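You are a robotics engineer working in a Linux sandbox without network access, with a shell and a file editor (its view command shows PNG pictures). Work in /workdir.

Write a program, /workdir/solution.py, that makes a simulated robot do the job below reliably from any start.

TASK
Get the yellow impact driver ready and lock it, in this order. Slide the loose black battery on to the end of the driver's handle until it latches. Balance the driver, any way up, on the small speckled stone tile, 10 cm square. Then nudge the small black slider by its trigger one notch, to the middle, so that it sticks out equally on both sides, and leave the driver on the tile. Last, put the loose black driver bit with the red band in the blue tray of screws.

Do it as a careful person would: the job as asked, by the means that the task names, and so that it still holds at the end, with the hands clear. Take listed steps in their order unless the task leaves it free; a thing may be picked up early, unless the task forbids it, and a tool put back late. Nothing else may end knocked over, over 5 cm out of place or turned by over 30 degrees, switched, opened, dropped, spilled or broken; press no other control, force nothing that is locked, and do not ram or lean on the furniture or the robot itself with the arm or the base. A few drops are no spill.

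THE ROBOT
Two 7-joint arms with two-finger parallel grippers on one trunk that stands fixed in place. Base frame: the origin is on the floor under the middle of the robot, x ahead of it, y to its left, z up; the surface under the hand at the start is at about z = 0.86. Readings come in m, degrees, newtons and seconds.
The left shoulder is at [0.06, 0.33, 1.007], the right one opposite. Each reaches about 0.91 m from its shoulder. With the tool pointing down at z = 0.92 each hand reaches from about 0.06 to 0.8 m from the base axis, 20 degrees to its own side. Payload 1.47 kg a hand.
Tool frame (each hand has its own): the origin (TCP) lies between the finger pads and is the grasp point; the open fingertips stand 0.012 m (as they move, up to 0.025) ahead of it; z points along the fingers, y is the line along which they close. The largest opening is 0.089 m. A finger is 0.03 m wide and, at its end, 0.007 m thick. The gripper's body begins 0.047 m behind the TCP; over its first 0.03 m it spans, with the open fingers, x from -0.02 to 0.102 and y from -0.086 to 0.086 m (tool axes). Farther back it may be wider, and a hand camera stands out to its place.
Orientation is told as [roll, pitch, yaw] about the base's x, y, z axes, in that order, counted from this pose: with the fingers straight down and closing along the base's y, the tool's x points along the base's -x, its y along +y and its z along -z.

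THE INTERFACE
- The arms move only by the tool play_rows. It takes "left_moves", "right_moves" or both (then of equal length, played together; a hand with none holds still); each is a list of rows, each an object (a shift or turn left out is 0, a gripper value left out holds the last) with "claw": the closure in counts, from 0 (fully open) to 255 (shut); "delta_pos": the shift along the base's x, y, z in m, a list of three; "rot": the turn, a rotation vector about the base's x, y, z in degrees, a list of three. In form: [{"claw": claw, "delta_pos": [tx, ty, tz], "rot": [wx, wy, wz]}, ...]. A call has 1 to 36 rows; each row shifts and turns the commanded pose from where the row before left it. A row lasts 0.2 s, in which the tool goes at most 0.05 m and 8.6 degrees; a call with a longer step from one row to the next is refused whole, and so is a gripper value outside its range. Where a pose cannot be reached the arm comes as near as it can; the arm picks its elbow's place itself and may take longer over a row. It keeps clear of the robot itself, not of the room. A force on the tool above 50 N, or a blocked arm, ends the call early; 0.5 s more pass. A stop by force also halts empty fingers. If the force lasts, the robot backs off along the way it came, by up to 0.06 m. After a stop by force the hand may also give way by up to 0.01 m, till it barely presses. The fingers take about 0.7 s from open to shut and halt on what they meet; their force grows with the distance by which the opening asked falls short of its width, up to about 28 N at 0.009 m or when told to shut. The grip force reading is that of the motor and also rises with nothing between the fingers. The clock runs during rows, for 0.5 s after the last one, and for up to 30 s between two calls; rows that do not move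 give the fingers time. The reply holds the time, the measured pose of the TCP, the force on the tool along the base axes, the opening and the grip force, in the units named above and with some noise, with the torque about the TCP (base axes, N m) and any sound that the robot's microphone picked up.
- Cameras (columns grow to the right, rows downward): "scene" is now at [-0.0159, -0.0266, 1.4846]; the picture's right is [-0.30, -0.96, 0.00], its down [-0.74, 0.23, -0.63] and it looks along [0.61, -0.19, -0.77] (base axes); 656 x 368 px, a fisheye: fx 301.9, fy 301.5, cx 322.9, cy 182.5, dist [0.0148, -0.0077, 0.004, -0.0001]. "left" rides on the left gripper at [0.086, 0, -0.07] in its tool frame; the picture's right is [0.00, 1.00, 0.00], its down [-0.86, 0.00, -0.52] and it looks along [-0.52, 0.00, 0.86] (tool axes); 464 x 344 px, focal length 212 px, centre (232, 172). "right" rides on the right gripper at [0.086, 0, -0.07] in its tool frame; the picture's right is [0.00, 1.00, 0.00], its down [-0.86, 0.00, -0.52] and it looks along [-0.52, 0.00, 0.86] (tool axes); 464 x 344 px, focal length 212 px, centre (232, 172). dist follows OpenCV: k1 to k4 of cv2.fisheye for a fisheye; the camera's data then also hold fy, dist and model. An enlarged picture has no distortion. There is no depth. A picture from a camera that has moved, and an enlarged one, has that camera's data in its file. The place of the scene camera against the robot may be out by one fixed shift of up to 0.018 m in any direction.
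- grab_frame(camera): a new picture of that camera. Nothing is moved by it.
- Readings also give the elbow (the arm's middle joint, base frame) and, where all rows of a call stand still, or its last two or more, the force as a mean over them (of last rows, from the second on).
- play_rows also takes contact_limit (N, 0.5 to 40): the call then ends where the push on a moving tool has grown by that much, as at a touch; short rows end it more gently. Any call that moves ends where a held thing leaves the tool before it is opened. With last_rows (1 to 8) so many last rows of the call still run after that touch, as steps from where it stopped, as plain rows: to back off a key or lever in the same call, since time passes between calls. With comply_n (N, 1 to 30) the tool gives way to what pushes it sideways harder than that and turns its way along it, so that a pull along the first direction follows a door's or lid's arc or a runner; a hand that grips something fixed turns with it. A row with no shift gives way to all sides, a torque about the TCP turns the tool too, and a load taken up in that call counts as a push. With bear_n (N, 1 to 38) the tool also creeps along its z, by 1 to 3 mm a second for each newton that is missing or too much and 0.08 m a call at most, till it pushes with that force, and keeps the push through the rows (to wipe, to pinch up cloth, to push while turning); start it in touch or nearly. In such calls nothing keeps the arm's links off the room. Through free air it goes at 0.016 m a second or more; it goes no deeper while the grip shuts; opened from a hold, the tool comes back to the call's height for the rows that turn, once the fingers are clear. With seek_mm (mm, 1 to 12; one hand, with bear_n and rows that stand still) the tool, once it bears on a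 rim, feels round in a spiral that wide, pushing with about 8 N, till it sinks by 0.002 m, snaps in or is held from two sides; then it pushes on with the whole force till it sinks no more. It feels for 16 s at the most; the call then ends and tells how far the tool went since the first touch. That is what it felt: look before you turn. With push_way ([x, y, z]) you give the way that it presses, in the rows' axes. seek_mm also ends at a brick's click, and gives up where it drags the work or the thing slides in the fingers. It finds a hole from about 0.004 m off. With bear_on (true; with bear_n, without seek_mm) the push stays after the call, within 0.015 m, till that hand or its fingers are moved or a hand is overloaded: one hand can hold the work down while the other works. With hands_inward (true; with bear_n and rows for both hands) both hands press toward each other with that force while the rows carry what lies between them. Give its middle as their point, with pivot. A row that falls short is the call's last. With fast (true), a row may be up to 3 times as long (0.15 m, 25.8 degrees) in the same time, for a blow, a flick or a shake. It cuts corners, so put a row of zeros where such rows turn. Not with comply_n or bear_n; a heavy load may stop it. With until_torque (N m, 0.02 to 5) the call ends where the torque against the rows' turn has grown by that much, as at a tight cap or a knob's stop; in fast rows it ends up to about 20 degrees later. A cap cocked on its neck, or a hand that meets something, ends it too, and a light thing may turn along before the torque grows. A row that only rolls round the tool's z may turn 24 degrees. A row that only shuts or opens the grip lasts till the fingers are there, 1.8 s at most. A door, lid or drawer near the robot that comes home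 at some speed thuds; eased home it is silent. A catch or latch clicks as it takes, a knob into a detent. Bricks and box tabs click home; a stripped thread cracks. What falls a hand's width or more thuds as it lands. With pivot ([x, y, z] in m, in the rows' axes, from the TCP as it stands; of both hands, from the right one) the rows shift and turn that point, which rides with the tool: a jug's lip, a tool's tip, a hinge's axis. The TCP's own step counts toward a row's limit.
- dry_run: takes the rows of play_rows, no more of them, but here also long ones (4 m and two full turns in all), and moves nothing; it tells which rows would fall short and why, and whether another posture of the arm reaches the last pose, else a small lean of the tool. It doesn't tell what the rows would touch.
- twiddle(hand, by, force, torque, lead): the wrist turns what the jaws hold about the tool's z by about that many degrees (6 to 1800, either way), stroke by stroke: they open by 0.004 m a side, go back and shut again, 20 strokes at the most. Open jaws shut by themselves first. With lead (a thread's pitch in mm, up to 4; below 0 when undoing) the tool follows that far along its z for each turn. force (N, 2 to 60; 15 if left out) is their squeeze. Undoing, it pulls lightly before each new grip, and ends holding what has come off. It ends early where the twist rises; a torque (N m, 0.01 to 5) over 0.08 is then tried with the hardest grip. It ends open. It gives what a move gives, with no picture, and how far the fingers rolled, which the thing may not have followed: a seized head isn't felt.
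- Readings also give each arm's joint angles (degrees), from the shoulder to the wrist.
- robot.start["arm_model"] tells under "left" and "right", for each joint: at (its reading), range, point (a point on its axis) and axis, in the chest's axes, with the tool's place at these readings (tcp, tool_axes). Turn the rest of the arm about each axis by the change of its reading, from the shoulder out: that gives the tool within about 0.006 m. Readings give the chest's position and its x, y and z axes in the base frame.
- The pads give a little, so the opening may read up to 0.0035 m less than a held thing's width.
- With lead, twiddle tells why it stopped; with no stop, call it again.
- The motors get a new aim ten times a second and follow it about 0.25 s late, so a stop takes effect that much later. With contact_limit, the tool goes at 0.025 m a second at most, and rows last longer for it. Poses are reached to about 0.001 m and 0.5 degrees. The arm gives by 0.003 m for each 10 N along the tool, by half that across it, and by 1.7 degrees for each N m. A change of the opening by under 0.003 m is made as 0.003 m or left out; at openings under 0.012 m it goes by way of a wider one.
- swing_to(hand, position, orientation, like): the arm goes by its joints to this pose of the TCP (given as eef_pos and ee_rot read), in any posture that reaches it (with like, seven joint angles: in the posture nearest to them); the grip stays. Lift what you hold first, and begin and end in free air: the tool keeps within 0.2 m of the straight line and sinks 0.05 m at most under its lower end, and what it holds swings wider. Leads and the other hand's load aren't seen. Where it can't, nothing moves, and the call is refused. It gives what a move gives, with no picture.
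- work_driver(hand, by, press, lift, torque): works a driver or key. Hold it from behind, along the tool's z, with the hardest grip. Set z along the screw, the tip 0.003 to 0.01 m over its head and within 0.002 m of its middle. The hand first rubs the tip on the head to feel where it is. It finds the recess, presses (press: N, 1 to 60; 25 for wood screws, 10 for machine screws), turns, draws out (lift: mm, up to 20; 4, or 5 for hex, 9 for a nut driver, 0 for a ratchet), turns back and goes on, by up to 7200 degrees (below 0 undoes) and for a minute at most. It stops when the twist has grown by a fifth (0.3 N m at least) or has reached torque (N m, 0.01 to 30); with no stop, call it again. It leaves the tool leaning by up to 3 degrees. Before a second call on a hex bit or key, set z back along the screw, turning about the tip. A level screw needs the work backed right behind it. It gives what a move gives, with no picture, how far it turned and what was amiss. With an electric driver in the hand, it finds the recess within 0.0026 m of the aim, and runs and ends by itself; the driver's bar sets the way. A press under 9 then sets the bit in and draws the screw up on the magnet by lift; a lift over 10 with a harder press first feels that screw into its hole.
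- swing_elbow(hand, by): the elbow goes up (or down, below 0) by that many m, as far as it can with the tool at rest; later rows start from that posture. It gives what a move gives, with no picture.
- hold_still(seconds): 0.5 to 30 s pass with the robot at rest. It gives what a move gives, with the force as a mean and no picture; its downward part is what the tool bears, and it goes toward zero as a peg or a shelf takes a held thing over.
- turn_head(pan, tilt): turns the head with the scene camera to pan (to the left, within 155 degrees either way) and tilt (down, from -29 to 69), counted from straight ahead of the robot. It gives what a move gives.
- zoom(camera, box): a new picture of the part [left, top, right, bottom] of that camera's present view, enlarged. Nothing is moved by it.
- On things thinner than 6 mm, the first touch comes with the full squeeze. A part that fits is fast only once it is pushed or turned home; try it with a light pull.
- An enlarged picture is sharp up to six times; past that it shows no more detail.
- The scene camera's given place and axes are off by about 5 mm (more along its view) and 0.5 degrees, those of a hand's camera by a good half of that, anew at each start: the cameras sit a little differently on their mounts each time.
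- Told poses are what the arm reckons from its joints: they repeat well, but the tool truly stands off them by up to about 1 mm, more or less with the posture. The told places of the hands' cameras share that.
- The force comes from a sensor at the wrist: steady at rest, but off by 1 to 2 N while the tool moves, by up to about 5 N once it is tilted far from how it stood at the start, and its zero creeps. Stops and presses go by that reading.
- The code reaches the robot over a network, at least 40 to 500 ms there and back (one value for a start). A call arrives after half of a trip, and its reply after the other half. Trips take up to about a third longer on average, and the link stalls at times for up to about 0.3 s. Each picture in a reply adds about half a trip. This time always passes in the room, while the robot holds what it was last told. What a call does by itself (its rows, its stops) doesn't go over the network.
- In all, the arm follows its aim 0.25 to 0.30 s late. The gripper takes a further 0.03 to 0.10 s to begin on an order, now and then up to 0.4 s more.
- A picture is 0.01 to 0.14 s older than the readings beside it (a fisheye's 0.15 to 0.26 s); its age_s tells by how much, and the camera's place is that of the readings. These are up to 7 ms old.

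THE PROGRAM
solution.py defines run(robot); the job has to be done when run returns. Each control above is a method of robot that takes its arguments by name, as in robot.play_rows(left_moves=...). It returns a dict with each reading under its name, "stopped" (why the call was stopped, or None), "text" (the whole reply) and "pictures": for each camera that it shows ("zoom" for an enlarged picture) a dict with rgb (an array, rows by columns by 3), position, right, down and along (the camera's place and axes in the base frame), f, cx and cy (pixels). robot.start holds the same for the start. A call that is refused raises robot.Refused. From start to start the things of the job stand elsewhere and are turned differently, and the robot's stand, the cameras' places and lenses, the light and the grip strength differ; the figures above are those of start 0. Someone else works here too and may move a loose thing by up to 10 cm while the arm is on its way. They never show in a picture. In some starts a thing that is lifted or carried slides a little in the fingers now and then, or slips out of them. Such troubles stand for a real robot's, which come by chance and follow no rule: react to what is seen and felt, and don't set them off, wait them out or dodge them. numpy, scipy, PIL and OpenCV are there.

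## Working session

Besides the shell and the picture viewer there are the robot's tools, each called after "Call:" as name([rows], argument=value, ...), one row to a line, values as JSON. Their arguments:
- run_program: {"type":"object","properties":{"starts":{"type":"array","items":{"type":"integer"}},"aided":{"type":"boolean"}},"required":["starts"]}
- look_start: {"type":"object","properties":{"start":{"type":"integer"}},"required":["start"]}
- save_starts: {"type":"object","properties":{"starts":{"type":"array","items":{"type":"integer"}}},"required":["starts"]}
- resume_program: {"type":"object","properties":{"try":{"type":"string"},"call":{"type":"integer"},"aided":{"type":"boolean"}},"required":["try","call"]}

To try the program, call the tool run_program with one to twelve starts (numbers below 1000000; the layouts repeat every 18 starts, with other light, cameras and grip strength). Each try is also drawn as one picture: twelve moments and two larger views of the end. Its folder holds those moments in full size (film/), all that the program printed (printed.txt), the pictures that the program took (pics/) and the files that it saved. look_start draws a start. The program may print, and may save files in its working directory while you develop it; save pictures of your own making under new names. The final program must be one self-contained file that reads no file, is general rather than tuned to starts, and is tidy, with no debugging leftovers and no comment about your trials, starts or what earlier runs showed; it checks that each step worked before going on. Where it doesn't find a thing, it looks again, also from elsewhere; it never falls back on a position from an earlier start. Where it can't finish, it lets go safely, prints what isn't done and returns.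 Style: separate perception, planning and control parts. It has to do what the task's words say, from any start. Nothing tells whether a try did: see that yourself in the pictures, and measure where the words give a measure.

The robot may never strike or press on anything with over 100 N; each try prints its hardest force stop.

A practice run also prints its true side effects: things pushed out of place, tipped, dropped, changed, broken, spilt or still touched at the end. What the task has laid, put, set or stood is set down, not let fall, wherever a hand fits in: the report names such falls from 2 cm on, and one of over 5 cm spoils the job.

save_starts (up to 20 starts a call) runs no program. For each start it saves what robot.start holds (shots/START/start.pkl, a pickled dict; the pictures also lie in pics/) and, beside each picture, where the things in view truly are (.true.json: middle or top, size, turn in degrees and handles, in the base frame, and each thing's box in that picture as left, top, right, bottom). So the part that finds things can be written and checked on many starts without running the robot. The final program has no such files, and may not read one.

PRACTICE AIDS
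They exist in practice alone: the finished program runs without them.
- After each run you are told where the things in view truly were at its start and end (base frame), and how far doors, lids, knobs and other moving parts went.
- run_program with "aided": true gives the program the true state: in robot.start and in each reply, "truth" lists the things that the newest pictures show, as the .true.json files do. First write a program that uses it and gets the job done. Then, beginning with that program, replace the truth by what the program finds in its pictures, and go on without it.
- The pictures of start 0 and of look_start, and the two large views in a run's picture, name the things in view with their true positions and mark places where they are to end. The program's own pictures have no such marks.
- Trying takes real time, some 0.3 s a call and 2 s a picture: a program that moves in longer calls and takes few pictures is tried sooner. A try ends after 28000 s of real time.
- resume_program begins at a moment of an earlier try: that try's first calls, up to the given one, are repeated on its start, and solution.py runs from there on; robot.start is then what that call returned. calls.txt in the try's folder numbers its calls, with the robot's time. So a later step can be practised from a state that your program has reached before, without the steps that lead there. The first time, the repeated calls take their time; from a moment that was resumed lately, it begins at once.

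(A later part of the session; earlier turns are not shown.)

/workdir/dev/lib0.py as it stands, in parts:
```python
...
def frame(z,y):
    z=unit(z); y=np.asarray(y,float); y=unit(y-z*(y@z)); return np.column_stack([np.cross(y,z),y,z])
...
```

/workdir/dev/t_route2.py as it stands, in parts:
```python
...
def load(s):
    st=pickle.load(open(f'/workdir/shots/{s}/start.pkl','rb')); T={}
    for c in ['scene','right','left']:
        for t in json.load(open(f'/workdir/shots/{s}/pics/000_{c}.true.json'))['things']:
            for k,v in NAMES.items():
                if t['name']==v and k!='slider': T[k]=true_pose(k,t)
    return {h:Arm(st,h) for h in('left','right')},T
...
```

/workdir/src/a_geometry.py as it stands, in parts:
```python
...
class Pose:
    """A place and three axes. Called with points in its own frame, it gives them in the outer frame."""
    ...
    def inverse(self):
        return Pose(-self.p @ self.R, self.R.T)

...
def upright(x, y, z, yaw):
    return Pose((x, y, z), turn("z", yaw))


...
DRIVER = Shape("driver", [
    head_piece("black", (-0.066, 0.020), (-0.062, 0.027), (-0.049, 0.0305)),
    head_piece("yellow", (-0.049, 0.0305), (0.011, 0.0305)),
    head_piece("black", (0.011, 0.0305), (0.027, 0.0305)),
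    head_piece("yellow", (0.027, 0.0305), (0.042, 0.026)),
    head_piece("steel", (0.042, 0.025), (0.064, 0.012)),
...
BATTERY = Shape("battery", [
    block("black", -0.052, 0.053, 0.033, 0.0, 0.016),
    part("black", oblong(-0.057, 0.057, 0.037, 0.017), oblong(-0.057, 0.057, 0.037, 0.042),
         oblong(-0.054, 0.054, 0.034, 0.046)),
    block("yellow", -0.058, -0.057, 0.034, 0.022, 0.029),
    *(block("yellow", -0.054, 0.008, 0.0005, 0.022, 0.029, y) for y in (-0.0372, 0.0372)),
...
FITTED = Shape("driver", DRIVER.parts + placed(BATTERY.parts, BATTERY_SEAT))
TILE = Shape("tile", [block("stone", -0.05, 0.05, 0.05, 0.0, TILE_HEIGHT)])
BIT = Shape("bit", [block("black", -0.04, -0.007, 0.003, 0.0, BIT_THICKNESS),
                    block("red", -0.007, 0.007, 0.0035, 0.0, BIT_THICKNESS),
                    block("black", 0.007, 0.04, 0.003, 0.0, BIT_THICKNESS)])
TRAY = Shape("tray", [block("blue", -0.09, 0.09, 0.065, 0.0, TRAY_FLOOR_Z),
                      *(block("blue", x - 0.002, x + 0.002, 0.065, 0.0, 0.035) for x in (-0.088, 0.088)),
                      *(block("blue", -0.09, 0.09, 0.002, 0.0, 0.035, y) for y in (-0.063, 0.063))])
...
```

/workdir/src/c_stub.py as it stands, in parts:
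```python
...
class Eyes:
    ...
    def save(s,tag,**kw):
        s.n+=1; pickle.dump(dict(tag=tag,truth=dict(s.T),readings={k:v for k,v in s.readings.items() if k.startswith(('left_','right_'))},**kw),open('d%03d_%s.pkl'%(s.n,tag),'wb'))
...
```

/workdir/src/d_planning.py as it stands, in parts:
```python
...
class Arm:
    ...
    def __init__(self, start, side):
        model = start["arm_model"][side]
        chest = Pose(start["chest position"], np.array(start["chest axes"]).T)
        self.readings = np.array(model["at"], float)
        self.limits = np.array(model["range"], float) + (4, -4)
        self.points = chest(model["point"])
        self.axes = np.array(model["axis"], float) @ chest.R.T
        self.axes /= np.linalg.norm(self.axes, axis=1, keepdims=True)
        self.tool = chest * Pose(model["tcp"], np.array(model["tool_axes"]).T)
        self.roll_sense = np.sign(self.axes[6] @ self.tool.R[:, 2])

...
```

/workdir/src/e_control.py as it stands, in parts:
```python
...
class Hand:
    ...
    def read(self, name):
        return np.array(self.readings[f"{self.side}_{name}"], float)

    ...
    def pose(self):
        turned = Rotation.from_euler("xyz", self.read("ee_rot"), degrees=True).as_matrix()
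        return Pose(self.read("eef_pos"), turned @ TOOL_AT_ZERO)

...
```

View /workdir/dev/t.png

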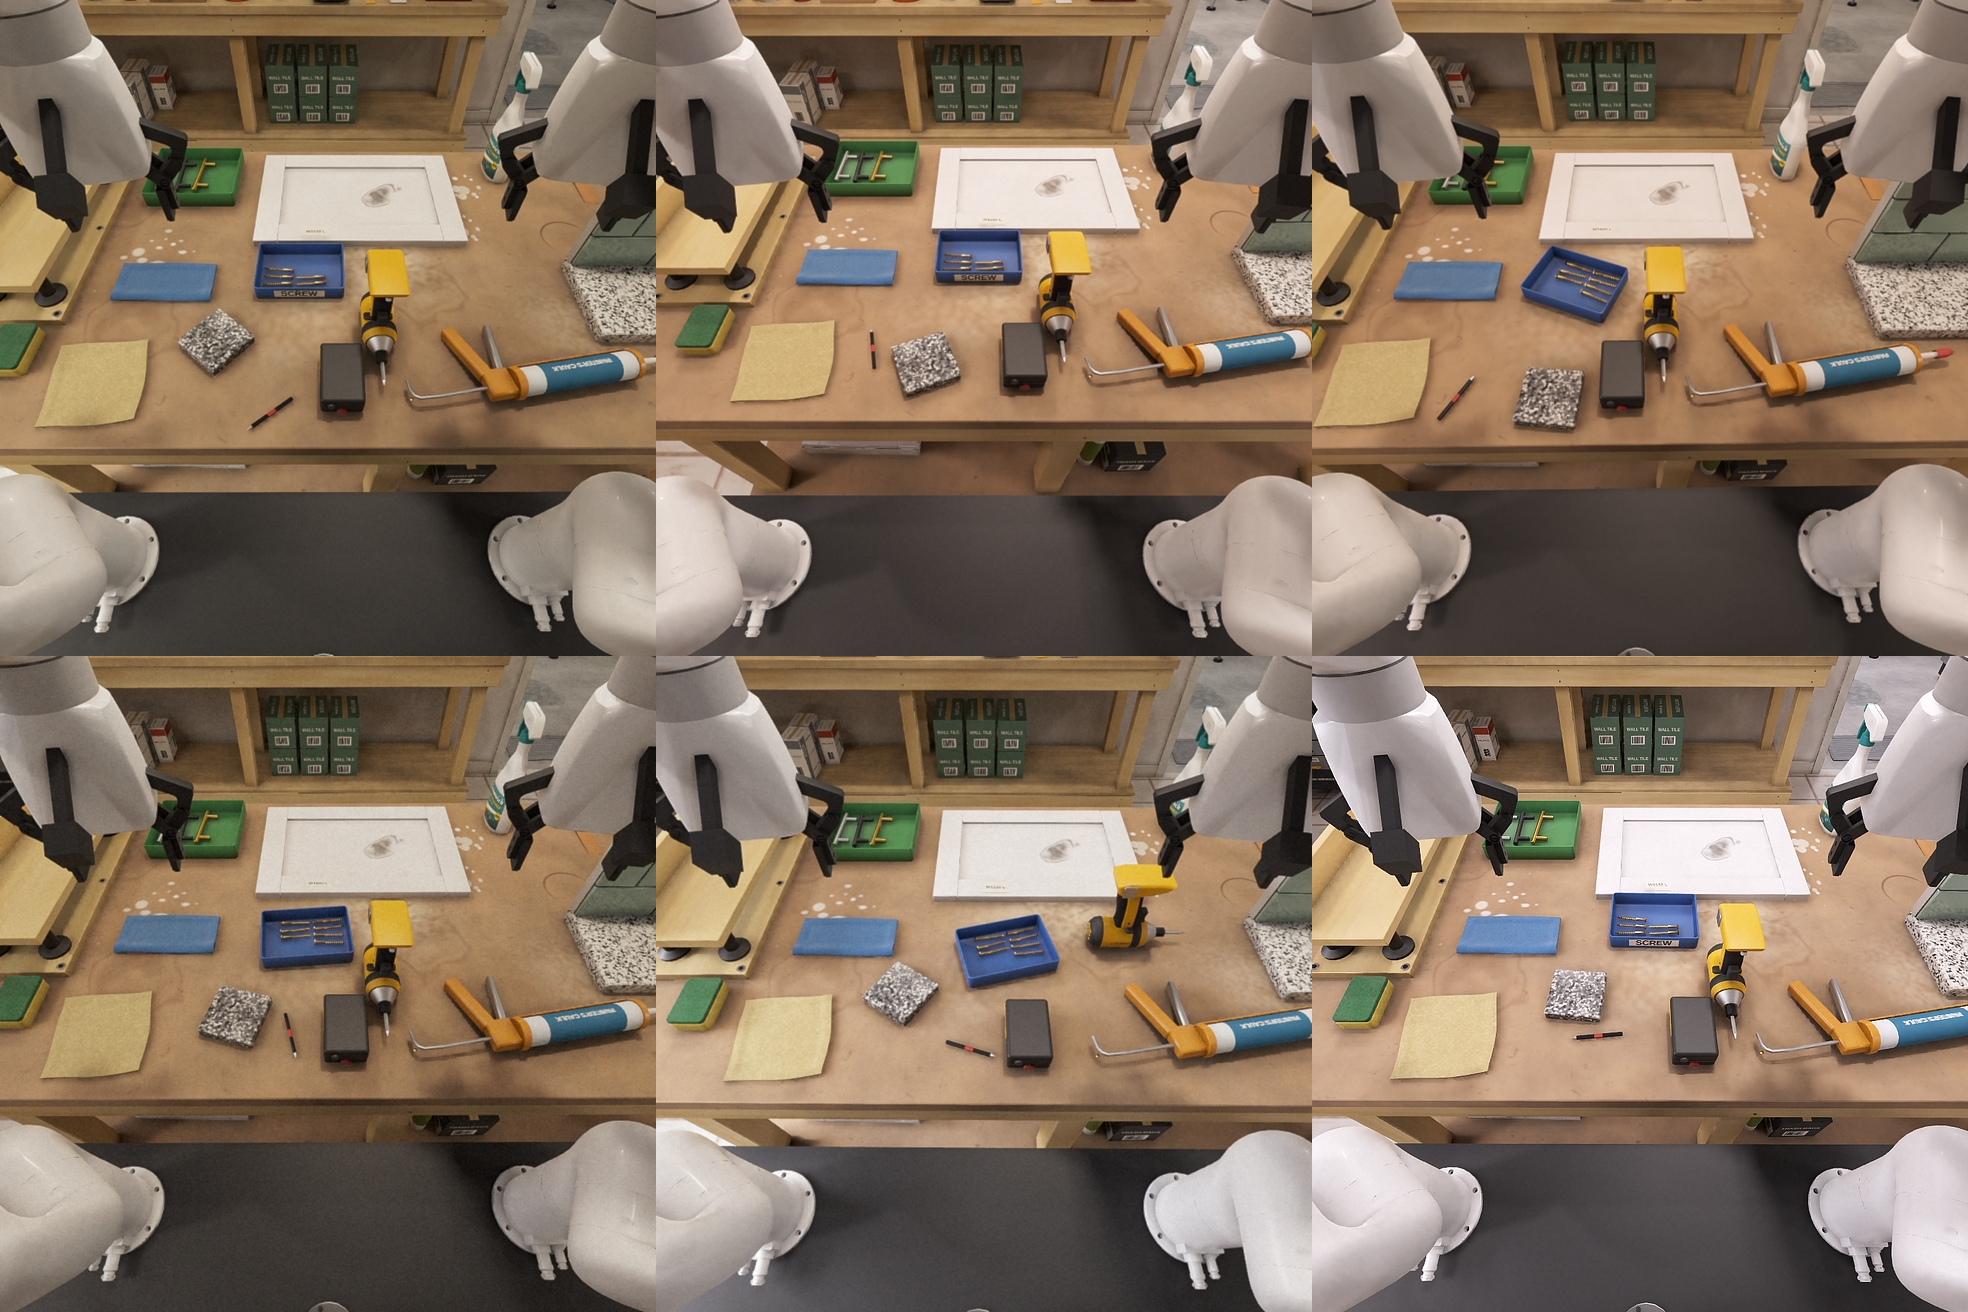

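```bash
cd /workdir && cat > src/c_perception.py <<'EOF'
# ======================================================================================================================
# Perception
# ======================================================================================================================

COLOURS = ("nothing", "black", "yellow", "red", "blue", "stone", "steel")


class View:
    """A picture without distortion, and the camera that took it."""

    def __init__(self, picture):
        self.rgb = np.asarray(picture["rgb"], np.float32)
        self.camera = Pose(picture["position"], np.column_stack([picture[axis] for axis in ("right", "down", "along")]))
        self.focal = picture["f"]
        self.centre = np.array([picture["cx"], picture["cy"]]) - 0.5

    def pixels(self, points):
        local = (np.asarray(points) - self.camera.p) @ self.camera.R
        return self.centre + self.focal * local[..., :2] / np.maximum(local[..., 2:], 0.01)


def far_to_near(parts, eye):
    """The parts in the order in which to paint them for an eye in their frame."""
    if len(parts) < 2:
        return parts
    low = np.array([piece.corners.min(0) for piece in parts])
    high = np.array([piece.corners.max(0) for piece in parts])
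    cuts = [(high[ahead, axis].max() - low[~ahead, axis].min(), axis, ahead)
            for axis in range(3) for level in (low + high)[:, axis]
            for ahead in [(low + high)[:, axis] < level] if ahead.any()]
    _, axis, below = min(cuts, key=lambda cut: cut[0])
    sides = [[piece for piece, is_below in zip(parts, below) if is_below == side] for side in (True, False)]
    if eye[axis] < low[~below, axis].min():
        sides.reverse()
    return far_to_near(sides[0], eye) + far_to_near(sides[1], eye)


def paint(view, parts, pose):
    labels = np.zeros(view.rgb.shape[:2], np.uint8)
    for colour, corners in parts:
        outline = cv2.convexHull(np.round(16 * view.pixels(pose(corners))).astype(np.int32))
        cv2.fillConvexPoly(labels, outline, COLOURS.index(colour), shift=4)
    return labels
EOF
cat > dev/data.py <<'EOF'
import pickle,glob,json,time,sys
exec(''.join(open('/workdir/src/'+f).read() for f in ['a_geometry.py','c_perception.py','d_planning.py']))
from PIL import Image
NAMES={'driver':'yellow impact driver','battery':'yellow impact driver battery','tile':'black countertop sample','tray':'screw tray','bit':'driver bit','slider':'yellow impact driver direction slider'}
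SH={'driver':DRIVER,'battery':BATTERY,'tile':TILE,'tray':TRAY,'bit':BIT}
def true_pose(name,t):
    c=np.array(t['centre']); z=t['foot_top_z'][0]
    if name=='bit': z=c[2]-0.0035
    if name=='driver': z=c[2]-0.088
    if name=='battery': z=c[2]-0.023
    P=upright(c[0],c[1],z,t['yaw'])
    if name=='driver': P=P*Pose((-0.0295,0,0))
    return P
def dumps(pat,runs='*'):
    for f in sorted(glob.glob(f'/workdir/runs/{runs}/d*_{pat}.pkl')): yield f.split('runs/')[1][:-4],pickle.load(open(f,'rb'))
def shot(s):
    st=pickle.load(open(f'/workdir/shots/{s}/start.pkl','rb')); T={}
    for c in ['scene','right','left']:
        for t in json.load(open(f'/workdir/shots/{s}/pics/000_{c}.true.json'))['things']:
            for k,v in NAMES.items():
                if t['name']==v: T[k]=t
    return st,T
def sheet(ims,cols,path='/workdir/dev/t.png',scale=1):
    h=max(i.shape[0] for i in ims); w=max(i.shape[1] for i in ims); rows=-(-len(ims)//cols)
    W=np.zeros((rows*h,cols*w,3),np.uint8)
    for k,i in enumerate(ims):
        i=np.clip(i,0,255).astype(np.uint8); i=np.dstack([i]*3) if i.ndim==2 else i
        W[k//cols*h:k//cols*h+i.shape[0],k%cols*w:k%cols*w+i.shape[1]]=i
    if scale!=1: W=cv2.resize(W,None,fx=scale,fy=scale,interpolation=cv2.INTER_AREA)
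    Image.fromarray(W).save(path)
def outline(rgb,lab,col=(0,255,0)):
    e=(lab!=np.roll(lab,1,0))|(lab!=np.roll(lab,1,1)); o=np.clip(rgb,0,255).astype(np.uint8).copy(); o[e]=col; return o
EOF
cat > dev/t_col.py <<'EOF'
exec(open('/workdir/dev/data.py').read())
G=np.array([(x,y,0.86) for x in np.arange(0.25,0.6,0.01) for y in np.arange(-0.3,0.3,0.01)])
def wood(v):
    uv=v.pixels(G).round().astype(int); H,W=v.rgb.shape[:2]; ok=(uv>=0).all(1)&(uv<(W,H)).all(1)
    c=v.rgb[uv[ok,1],uv[ok,0]]; hsv=cv2.cvtColor(c[None]/255,cv2.COLOR_RGB2HSV)[0]
    m=(hsv[:,0]>10)&(hsv[:,0]<42)&(hsv[:,1]>0.2)&(hsv[:,1]<0.6)&(hsv[:,2]>0.3)
    return np.median(c[m],0),m.sum()
for n,d in dumps('survey','01[5-9]*'):
    if 'd001' in n: print(n[:11],[ (wood(View(d[c]))[0].round().astype(int).tolist()) for c in('scene','left','right')])
print([wood(View(shot(s)[0]['pictures']['left']))[0].round().astype(int).tolist() for s in range(18)])
ims=[]
for n,d in dumps('look_*','019_start2'):
    nm=n.split('_')[-2]; v=View(d['z']); P=true_pose(nm,d['truth'][nm]); sh=FITTED if d['nparts']==len(FITTED.parts) else SH[nm]
    ims.append(outline(v.rgb,paint(v,far_to_near(sh.parts,P.inverse()(v.camera.p)),P)))
for n,d in list(dumps('inhand_left','019_start2'))+list(dumps('foot','019_start2')):
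    v=View(d['z']); P=true_pose('driver',d['truth']['driver']); sh=FITTED if 'inh' in n else DRIVER
    ims.append(outline(v.rgb,paint(v,far_to_near(sh.parts,P.inverse()(v.camera.p)),P)))
sheet(ims,4)
EOF
python dev/t_col.py
```

```text
015_start5/ [[163, 128, 92], [157, 129, 96], [174, 137, 98]]
016_start5/ [[163, 129, 93], [156, 129, 96], [174, 137, 97]]
017_start13 [[168, 135, 105], [187, 152, 118], [172, 140, 106]]
017_start5/ [[162, 128, 92], [157, 130, 96], [188, 148, 105]]
017_start6/ [[178, 144, 111], [174, 142, 114], [170, 132, 100]]
017_start7/ [[183, 146, 106], [199, 157, 114], [202, 160, 117]]
018_start10 [[160, 133, 107], [187, 158, 126], [191, 153, 115]]
018_start5/ [[163, 128, 92], [157, 130, 96], [174, 137, 97]]
019_start0/ [[186, 144, 106], [187, 135, 99], [190, 147, 109]]
019_start11 [[182, 147, 116], [188, 154, 124], [194, 151, 116]]
019_start16 [[200, 164, 136], [207, 174, 142], [196, 158, 128]]
019_start2/ [[173, 130, 93], [162, 125, 88], [181, 143, 104]]
019_start4/ [[160, 125, 90], [173, 136, 99], [184, 143, 100]]
019_start8/ [[170, 128, 93], [162, 127, 95], [175, 133, 97]]
[[172, 124, 91], [183, 142, 106], [172, 132, 93], [189, 157, 131], [155, 121, 87], [159, 131, 97], [166, 136, 107], [189, 150, 109], [173, 135, 101], [146, 110, 81], [175, 146, 116], [157, 127, 101], [182, 145, 112], [180, 145, 112], [182, 148, 109], [171, 134, 98], [182, 152, 123], [170, 134, 97]]
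```

View /workdir/dev/t.png

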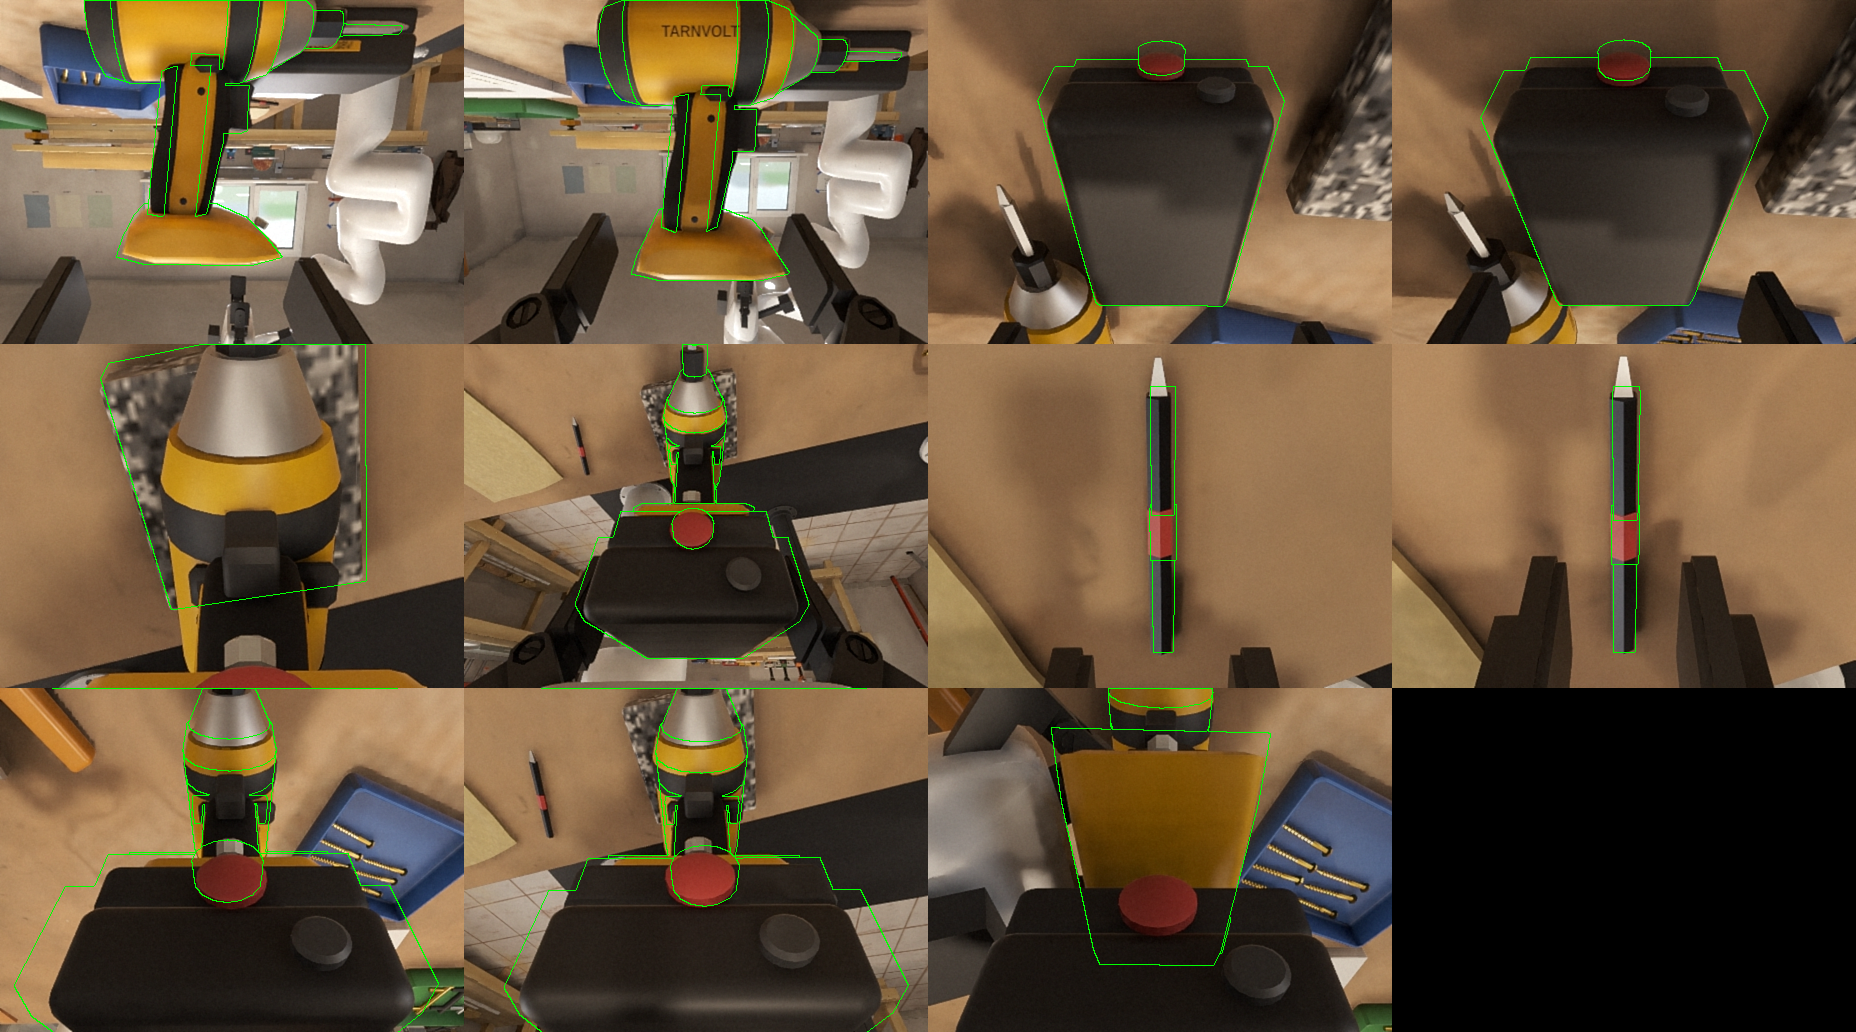

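```bash
cd /workdir; ls; ls src dev runs; wc -l src/*; cat dev/build.sh; cat src/a_geometry.py src/c_perception.py
```

```text
dev
pics
runs
shots
solution.py
src
start0
dev:
build.sh
data.py
exp1.py
exp2.py
exp_tol.py
kin.py
lib0.py
m1.png
m2.png
m3.png
mont.py
plan_test.py
rect.py
slides.py
summ.py
t.png
t1.py
t2.png
t_col.py
t_route.py
t_route2.py
tile.py

runs:
002_start0
003_start0
004_start0
005_start0
006_start0
007_start0
008_start0
009_start0
010_start0
011_start0
012_start0
013_start0
014_start5
015_start5
016_start5
017_start13
017_start5
017_start6
017_start7
018_start10
018_start5
019_start0
019_start11
019_start16
019_start2
019_start4
019_start8
020_start3

src:
a_geometry.py
c_perception.py
c_stub.py
d_planning.py
e_control.py
f_job.py
z_dev.py
  179 src/a_geometry.py
   43 src/c_perception.py
   72 src/c_stub.py
  326 src/d_planning.py
  129 src/e_control.py
  357 src/f_job.py
   34 src/z_dev.py
 1140 total
#!/bin/bash
cd /workdir/src
case $1 in
 aided) cat a_geometry.py c_stub.py d_planning.py e_control.py f_job.py z_dev.py;;
 dev) cat a_geometry.py c_perception.py d_planning.py e_control.py f_job.py z_dev.py;;
 final) cat a_geometry.py c_perception.py d_planning.py e_control.py f_job.py;;
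esac > /workdir/solution.py
cd /workdir; python -c "import ast;ast.parse(open('solution.py').read())"; wc -l solution.py
"""Fit the impact driver's battery, stand the driver on the tile, lock it, and put the loose bit away.

The file has five parts: geometry and shapes, perception, planning, control, and the job itself.
Lengths are in metres, angles in degrees and forces in newtons.
"""
from collections import namedtuple
from contextlib import suppress
from itertools import islice, product

import cv2
import numpy as np
from scipy.spatial.transform import Rotation

# ======================================================================================================================
# Geometry and shapes
# ======================================================================================================================

TABLE_Z = 0.86
UP = np.array([0.0, 0.0, 1.0])
TOOL_AT_ZERO = np.diag([-1.0, 1.0, -1.0])


class Setback(Exception):
    """A step did not turn out as it should."""


def wrap(angle):
    return (angle + 180.0) % 360.0 - 180.0


def bearing(vector):
    return float(np.degrees(np.arctan2(vector[1], vector[0])))


def turn(axis, angle):
    """The matrix that turns by an angle about the x, y or z axis."""
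    c, s = np.cos(np.radians(angle)), np.sin(np.radians(angle))
    return np.array({"x": [[1, 0, 0], [0, c, -s], [0, s, c]],
                     "y": [[c, 0, s], [0, 1, 0], [-s, 0, c]],
                     "z": [[c, -s, 0], [s, c, 0], [0, 0, 1]]}[axis], float)


def rotation_vector(matrix):
    return Rotation.from_matrix(matrix).as_rotvec(degrees=True)


class Pose:
    """A place and three axes. Called with points in its own frame, it gives them in the outer frame."""

    def __init__(self, p=(0, 0, 0), R=np.eye(3)):
        self.p = np.array(p, float)
        self.R = np.array(R, float)

    def __call__(self, points):
        return self.p + np.asarray(points, float) @ self.R.T

    def __mul__(self, other):
        return Pose(self(other.p), self.R @ other.R)

    def inverse(self):
        return Pose(-self.p @ self.R, self.R.T)

    def moved(self, shift):
        return Pose(self.p + shift, self.R)

    def raised(self, height):
        return self.moved(height * UP)

    def at_height(self, z):
        return self.raised(z - self.p[2])

    def backed(self, distance):
        """Drawn back along its own z."""
        return self.moved(-distance * self.R[:, 2])

    @property
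    def yaw(self):
        return bearing(self.R[:, 0])


def upright(x, y, z, yaw):
    return Pose((x, y, z), turn("z", yaw))


def tool_pose(point, heading, lean):
    """A hand that points down with its camera toward the heading, then leans its wrist that way."""
    return Pose(point, turn("z", heading) @ turn("y", lean) @ turn("x", 180))


def apart(a, b):
    return float(np.linalg.norm(a.p[:2] - b.p[:2]))


# A thing is a list of convex parts, each of one colour. Its frame lies at its underside, with x toward its front.
Part = namedtuple("Part", "colour corners")
Shape = namedtuple("Shape", "name parts")


def oblong(back, front, half_width, z, y=0.0):
    return [(x, y + side * half_width, z) for x in (back, front) for side in (-1, 1)]


def disc(x, radius, z, y=0.0):
    angles = np.linspace(0, 2 * np.pi, 16, endpoint=False)
    return [(x, y + radius * np.cos(a), z + radius * np.sin(a)) for a in angles]


def part(colour, *sections):
    return Part(colour, np.array([corner for section in sections for corner in section], float))


def block(colour, back, front, half_width, bottom, top, y=0.0):
    return part(colour, oblong(back, front, half_width, bottom, y), oblong(back, front, half_width, top, y))


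def placed(parts, pose):
    return [Part(colour, pose(corners)) for colour, corners in parts]


# The driver stands on its head. Its frame lies under the middle of the seated battery, with x toward the nose.
HEAD_AXIS_Z = 0.031
FOOT_TOP_Z = 0.176
SLIDER_MIDDLE = np.array([0.0005, 0.0, 0.058])
SLIDER_HALF_LENGTH = 0.024
BATTERY_SEAT = Pose((0, 0, FOOT_TOP_Z))
BATTERY_WIDTH, BATTERY_WEIGHT, DRIVER_WEIGHT = 0.074, 4.0, 10.0
FOOT_WIDTH, HANDLE_DEPTH, BIT_THICKNESS = 0.059, 0.047, 0.0065
TILE_HEIGHT = 0.02
TRAY_FLOOR_Z = 0.004


def head_piece(colour, *rings):
    return part(colour, *(disc(x, radius, HEAD_AXIS_Z) for x, radius in rings))


DRIVER = Shape("driver", [
    head_piece("black", (-0.066, 0.020), (-0.062, 0.027), (-0.049, 0.0305)),
    head_piece("yellow", (-0.049, 0.0305), (0.011, 0.0305)),
    head_piece("black", (0.011, 0.0305), (0.027, 0.0305)),
    head_piece("yellow", (0.027, 0.0305), (0.042, 0.026)),
    head_piece("steel", (0.042, 0.025), (0.064, 0.012)),
    head_piece("black", (0.064, 0.0095), (0.083, 0.0095)),
    head_piece("steel", (0.083, 0.003), (0.124, 0.002)),
    part("black", oblong(-0.025, 0.014, 0.008, 0.058), oblong(-0.017, 0.006, 0.016, 0.058),
         oblong(-0.036, 0.004, 0.008, 0.148), oblong(-0.026, -0.004, 0.016, 0.148), oblong(-0.03, 0.014, 0.008, 0.1)),
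    *(part("yellow", oblong(-0.015, 0.004, 0.0005, 0.058, y), oblong(-0.024, -0.004, 0.0005, 0.148, y))
      for y in (-0.017, 0.017)),
    block("black", 0.013, 0.029, 0.008, 0.066, 0.093),
    block("black", -0.007, 0.008, SLIDER_HALF_LENGTH, 0.054, 0.062),
    part("yellow", oblong(-0.043, 0.015, 0.022, 0.147), oblong(-0.049, 0.040, 0.028, 0.159),
         oblong(-0.053, 0.050, 0.029, 0.171), oblong(-0.035, 0.033, 0.029, FOOT_TOP_Z)),
    block("steel", -0.043, -0.021, 0.0005, 0.149, 0.171, y=-0.031),
])
BATTERY = Shape("battery", [
    block("black", -0.052, 0.053, 0.033, 0.0, 0.016),
    part("black", oblong(-0.057, 0.057, 0.037, 0.017), oblong(-0.057, 0.057, 0.037, 0.042),
         oblong(-0.054, 0.054, 0.034, 0.046)),
    block("yellow", -0.058, -0.057, 0.034, 0.022, 0.029),
    *(block("yellow", -0.054, 0.008, 0.0005, 0.022, 0.029, y) for y in (-0.0372, 0.0372)),
    part("red", disc(0.056, 0.008, 0.013), disc(0.061, 0.008, 0.013)),
])
FITTED = Shape("driver", DRIVER.parts + placed(BATTERY.parts, BATTERY_SEAT))
TILE = Shape("tile", [block("stone", -0.05, 0.05, 0.05, 0.0, TILE_HEIGHT)])
BIT = Shape("bit", [block("black", -0.04, -0.007, 0.003, 0.0, BIT_THICKNESS),
                    block("red", -0.007, 0.007, 0.0035, 0.0, BIT_THICKNESS),
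                    block("black", 0.007, 0.04, 0.003, 0.0, BIT_THICKNESS)])
TRAY = Shape("tray", [block("blue", -0.09, 0.09, 0.065, 0.0, TRAY_FLOOR_Z),
                      *(block("blue", x - 0.002, x + 0.002, 0.065, 0.0, 0.035) for x in (-0.088, 0.088)),
                      *(block("blue", -0.09, 0.09, 0.002, 0.0, 0.035, y) for y in (-0.063, 0.063))])

FULL_OPENING = 0.089
FINGER_HALF_WIDTH = 0.015


def finger_reach(opening):
    """How far the fingertips stand ahead of the TCP."""
    return 0.025 - 0.013 * (opening / FULL_OPENING) ** 3


# ======================================================================================================================
# Perception
# ======================================================================================================================

COLOURS = ("nothing", "black", "yellow", "red", "blue", "stone", "steel")


class View:
    """A picture without distortion, and the camera that took it."""

    def __init__(self, picture):
        self.rgb = np.asarray(picture["rgb"], np.float32)
        self.camera = Pose(picture["position"], np.column_stack([picture[axis] for axis in ("right", "down", "along")]))
        self.focal = picture["f"]
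        self.centre = np.array([picture["cx"], picture["cy"]]) - 0.5

    def pixels(self, points):
        local = (np.asarray(points) - self.camera.p) @ self.camera.R
        return self.centre + self.focal * local[..., :2] / np.maximum(local[..., 2:], 0.01)


def far_to_near(parts, eye):
    """The parts in the order in which to paint them for an eye in their frame."""
    if len(parts) < 2:
        return parts
    low = np.array([piece.corners.min(0) for piece in parts])
    high = np.array([piece.corners.max(0) for piece in parts])
    cuts = [(high[ahead, axis].max() - low[~ahead, axis].min(), axis, ahead)
            for axis in range(3) for level in (low + high)[:, axis]
            for ahead in [(low + high)[:, axis] < level] if ahead.any()]
    _, axis, below = min(cuts, key=lambda cut: cut[0])
    sides = [[piece for piece, is_below in zip(parts, below) if is_below == side] for side in (True, False)]
    if eye[axis] < low[~below, axis].min():
        sides.reverse()
    return far_to_near(sides[0], eye) + far_to_near(sides[1], eye)


def paint(view, parts, pose):
    labels = np.zeros(view.rgb.shape[:2], np.uint8)
    for colour, corners in parts:
        outline = cv2.convexHull(np.round(16 * view.pixels(pose(corners))).astype(np.int32))
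        cv2.fillConvexPoly(labels, outline, COLOURS.index(colour), shift=4)
    return labels
```

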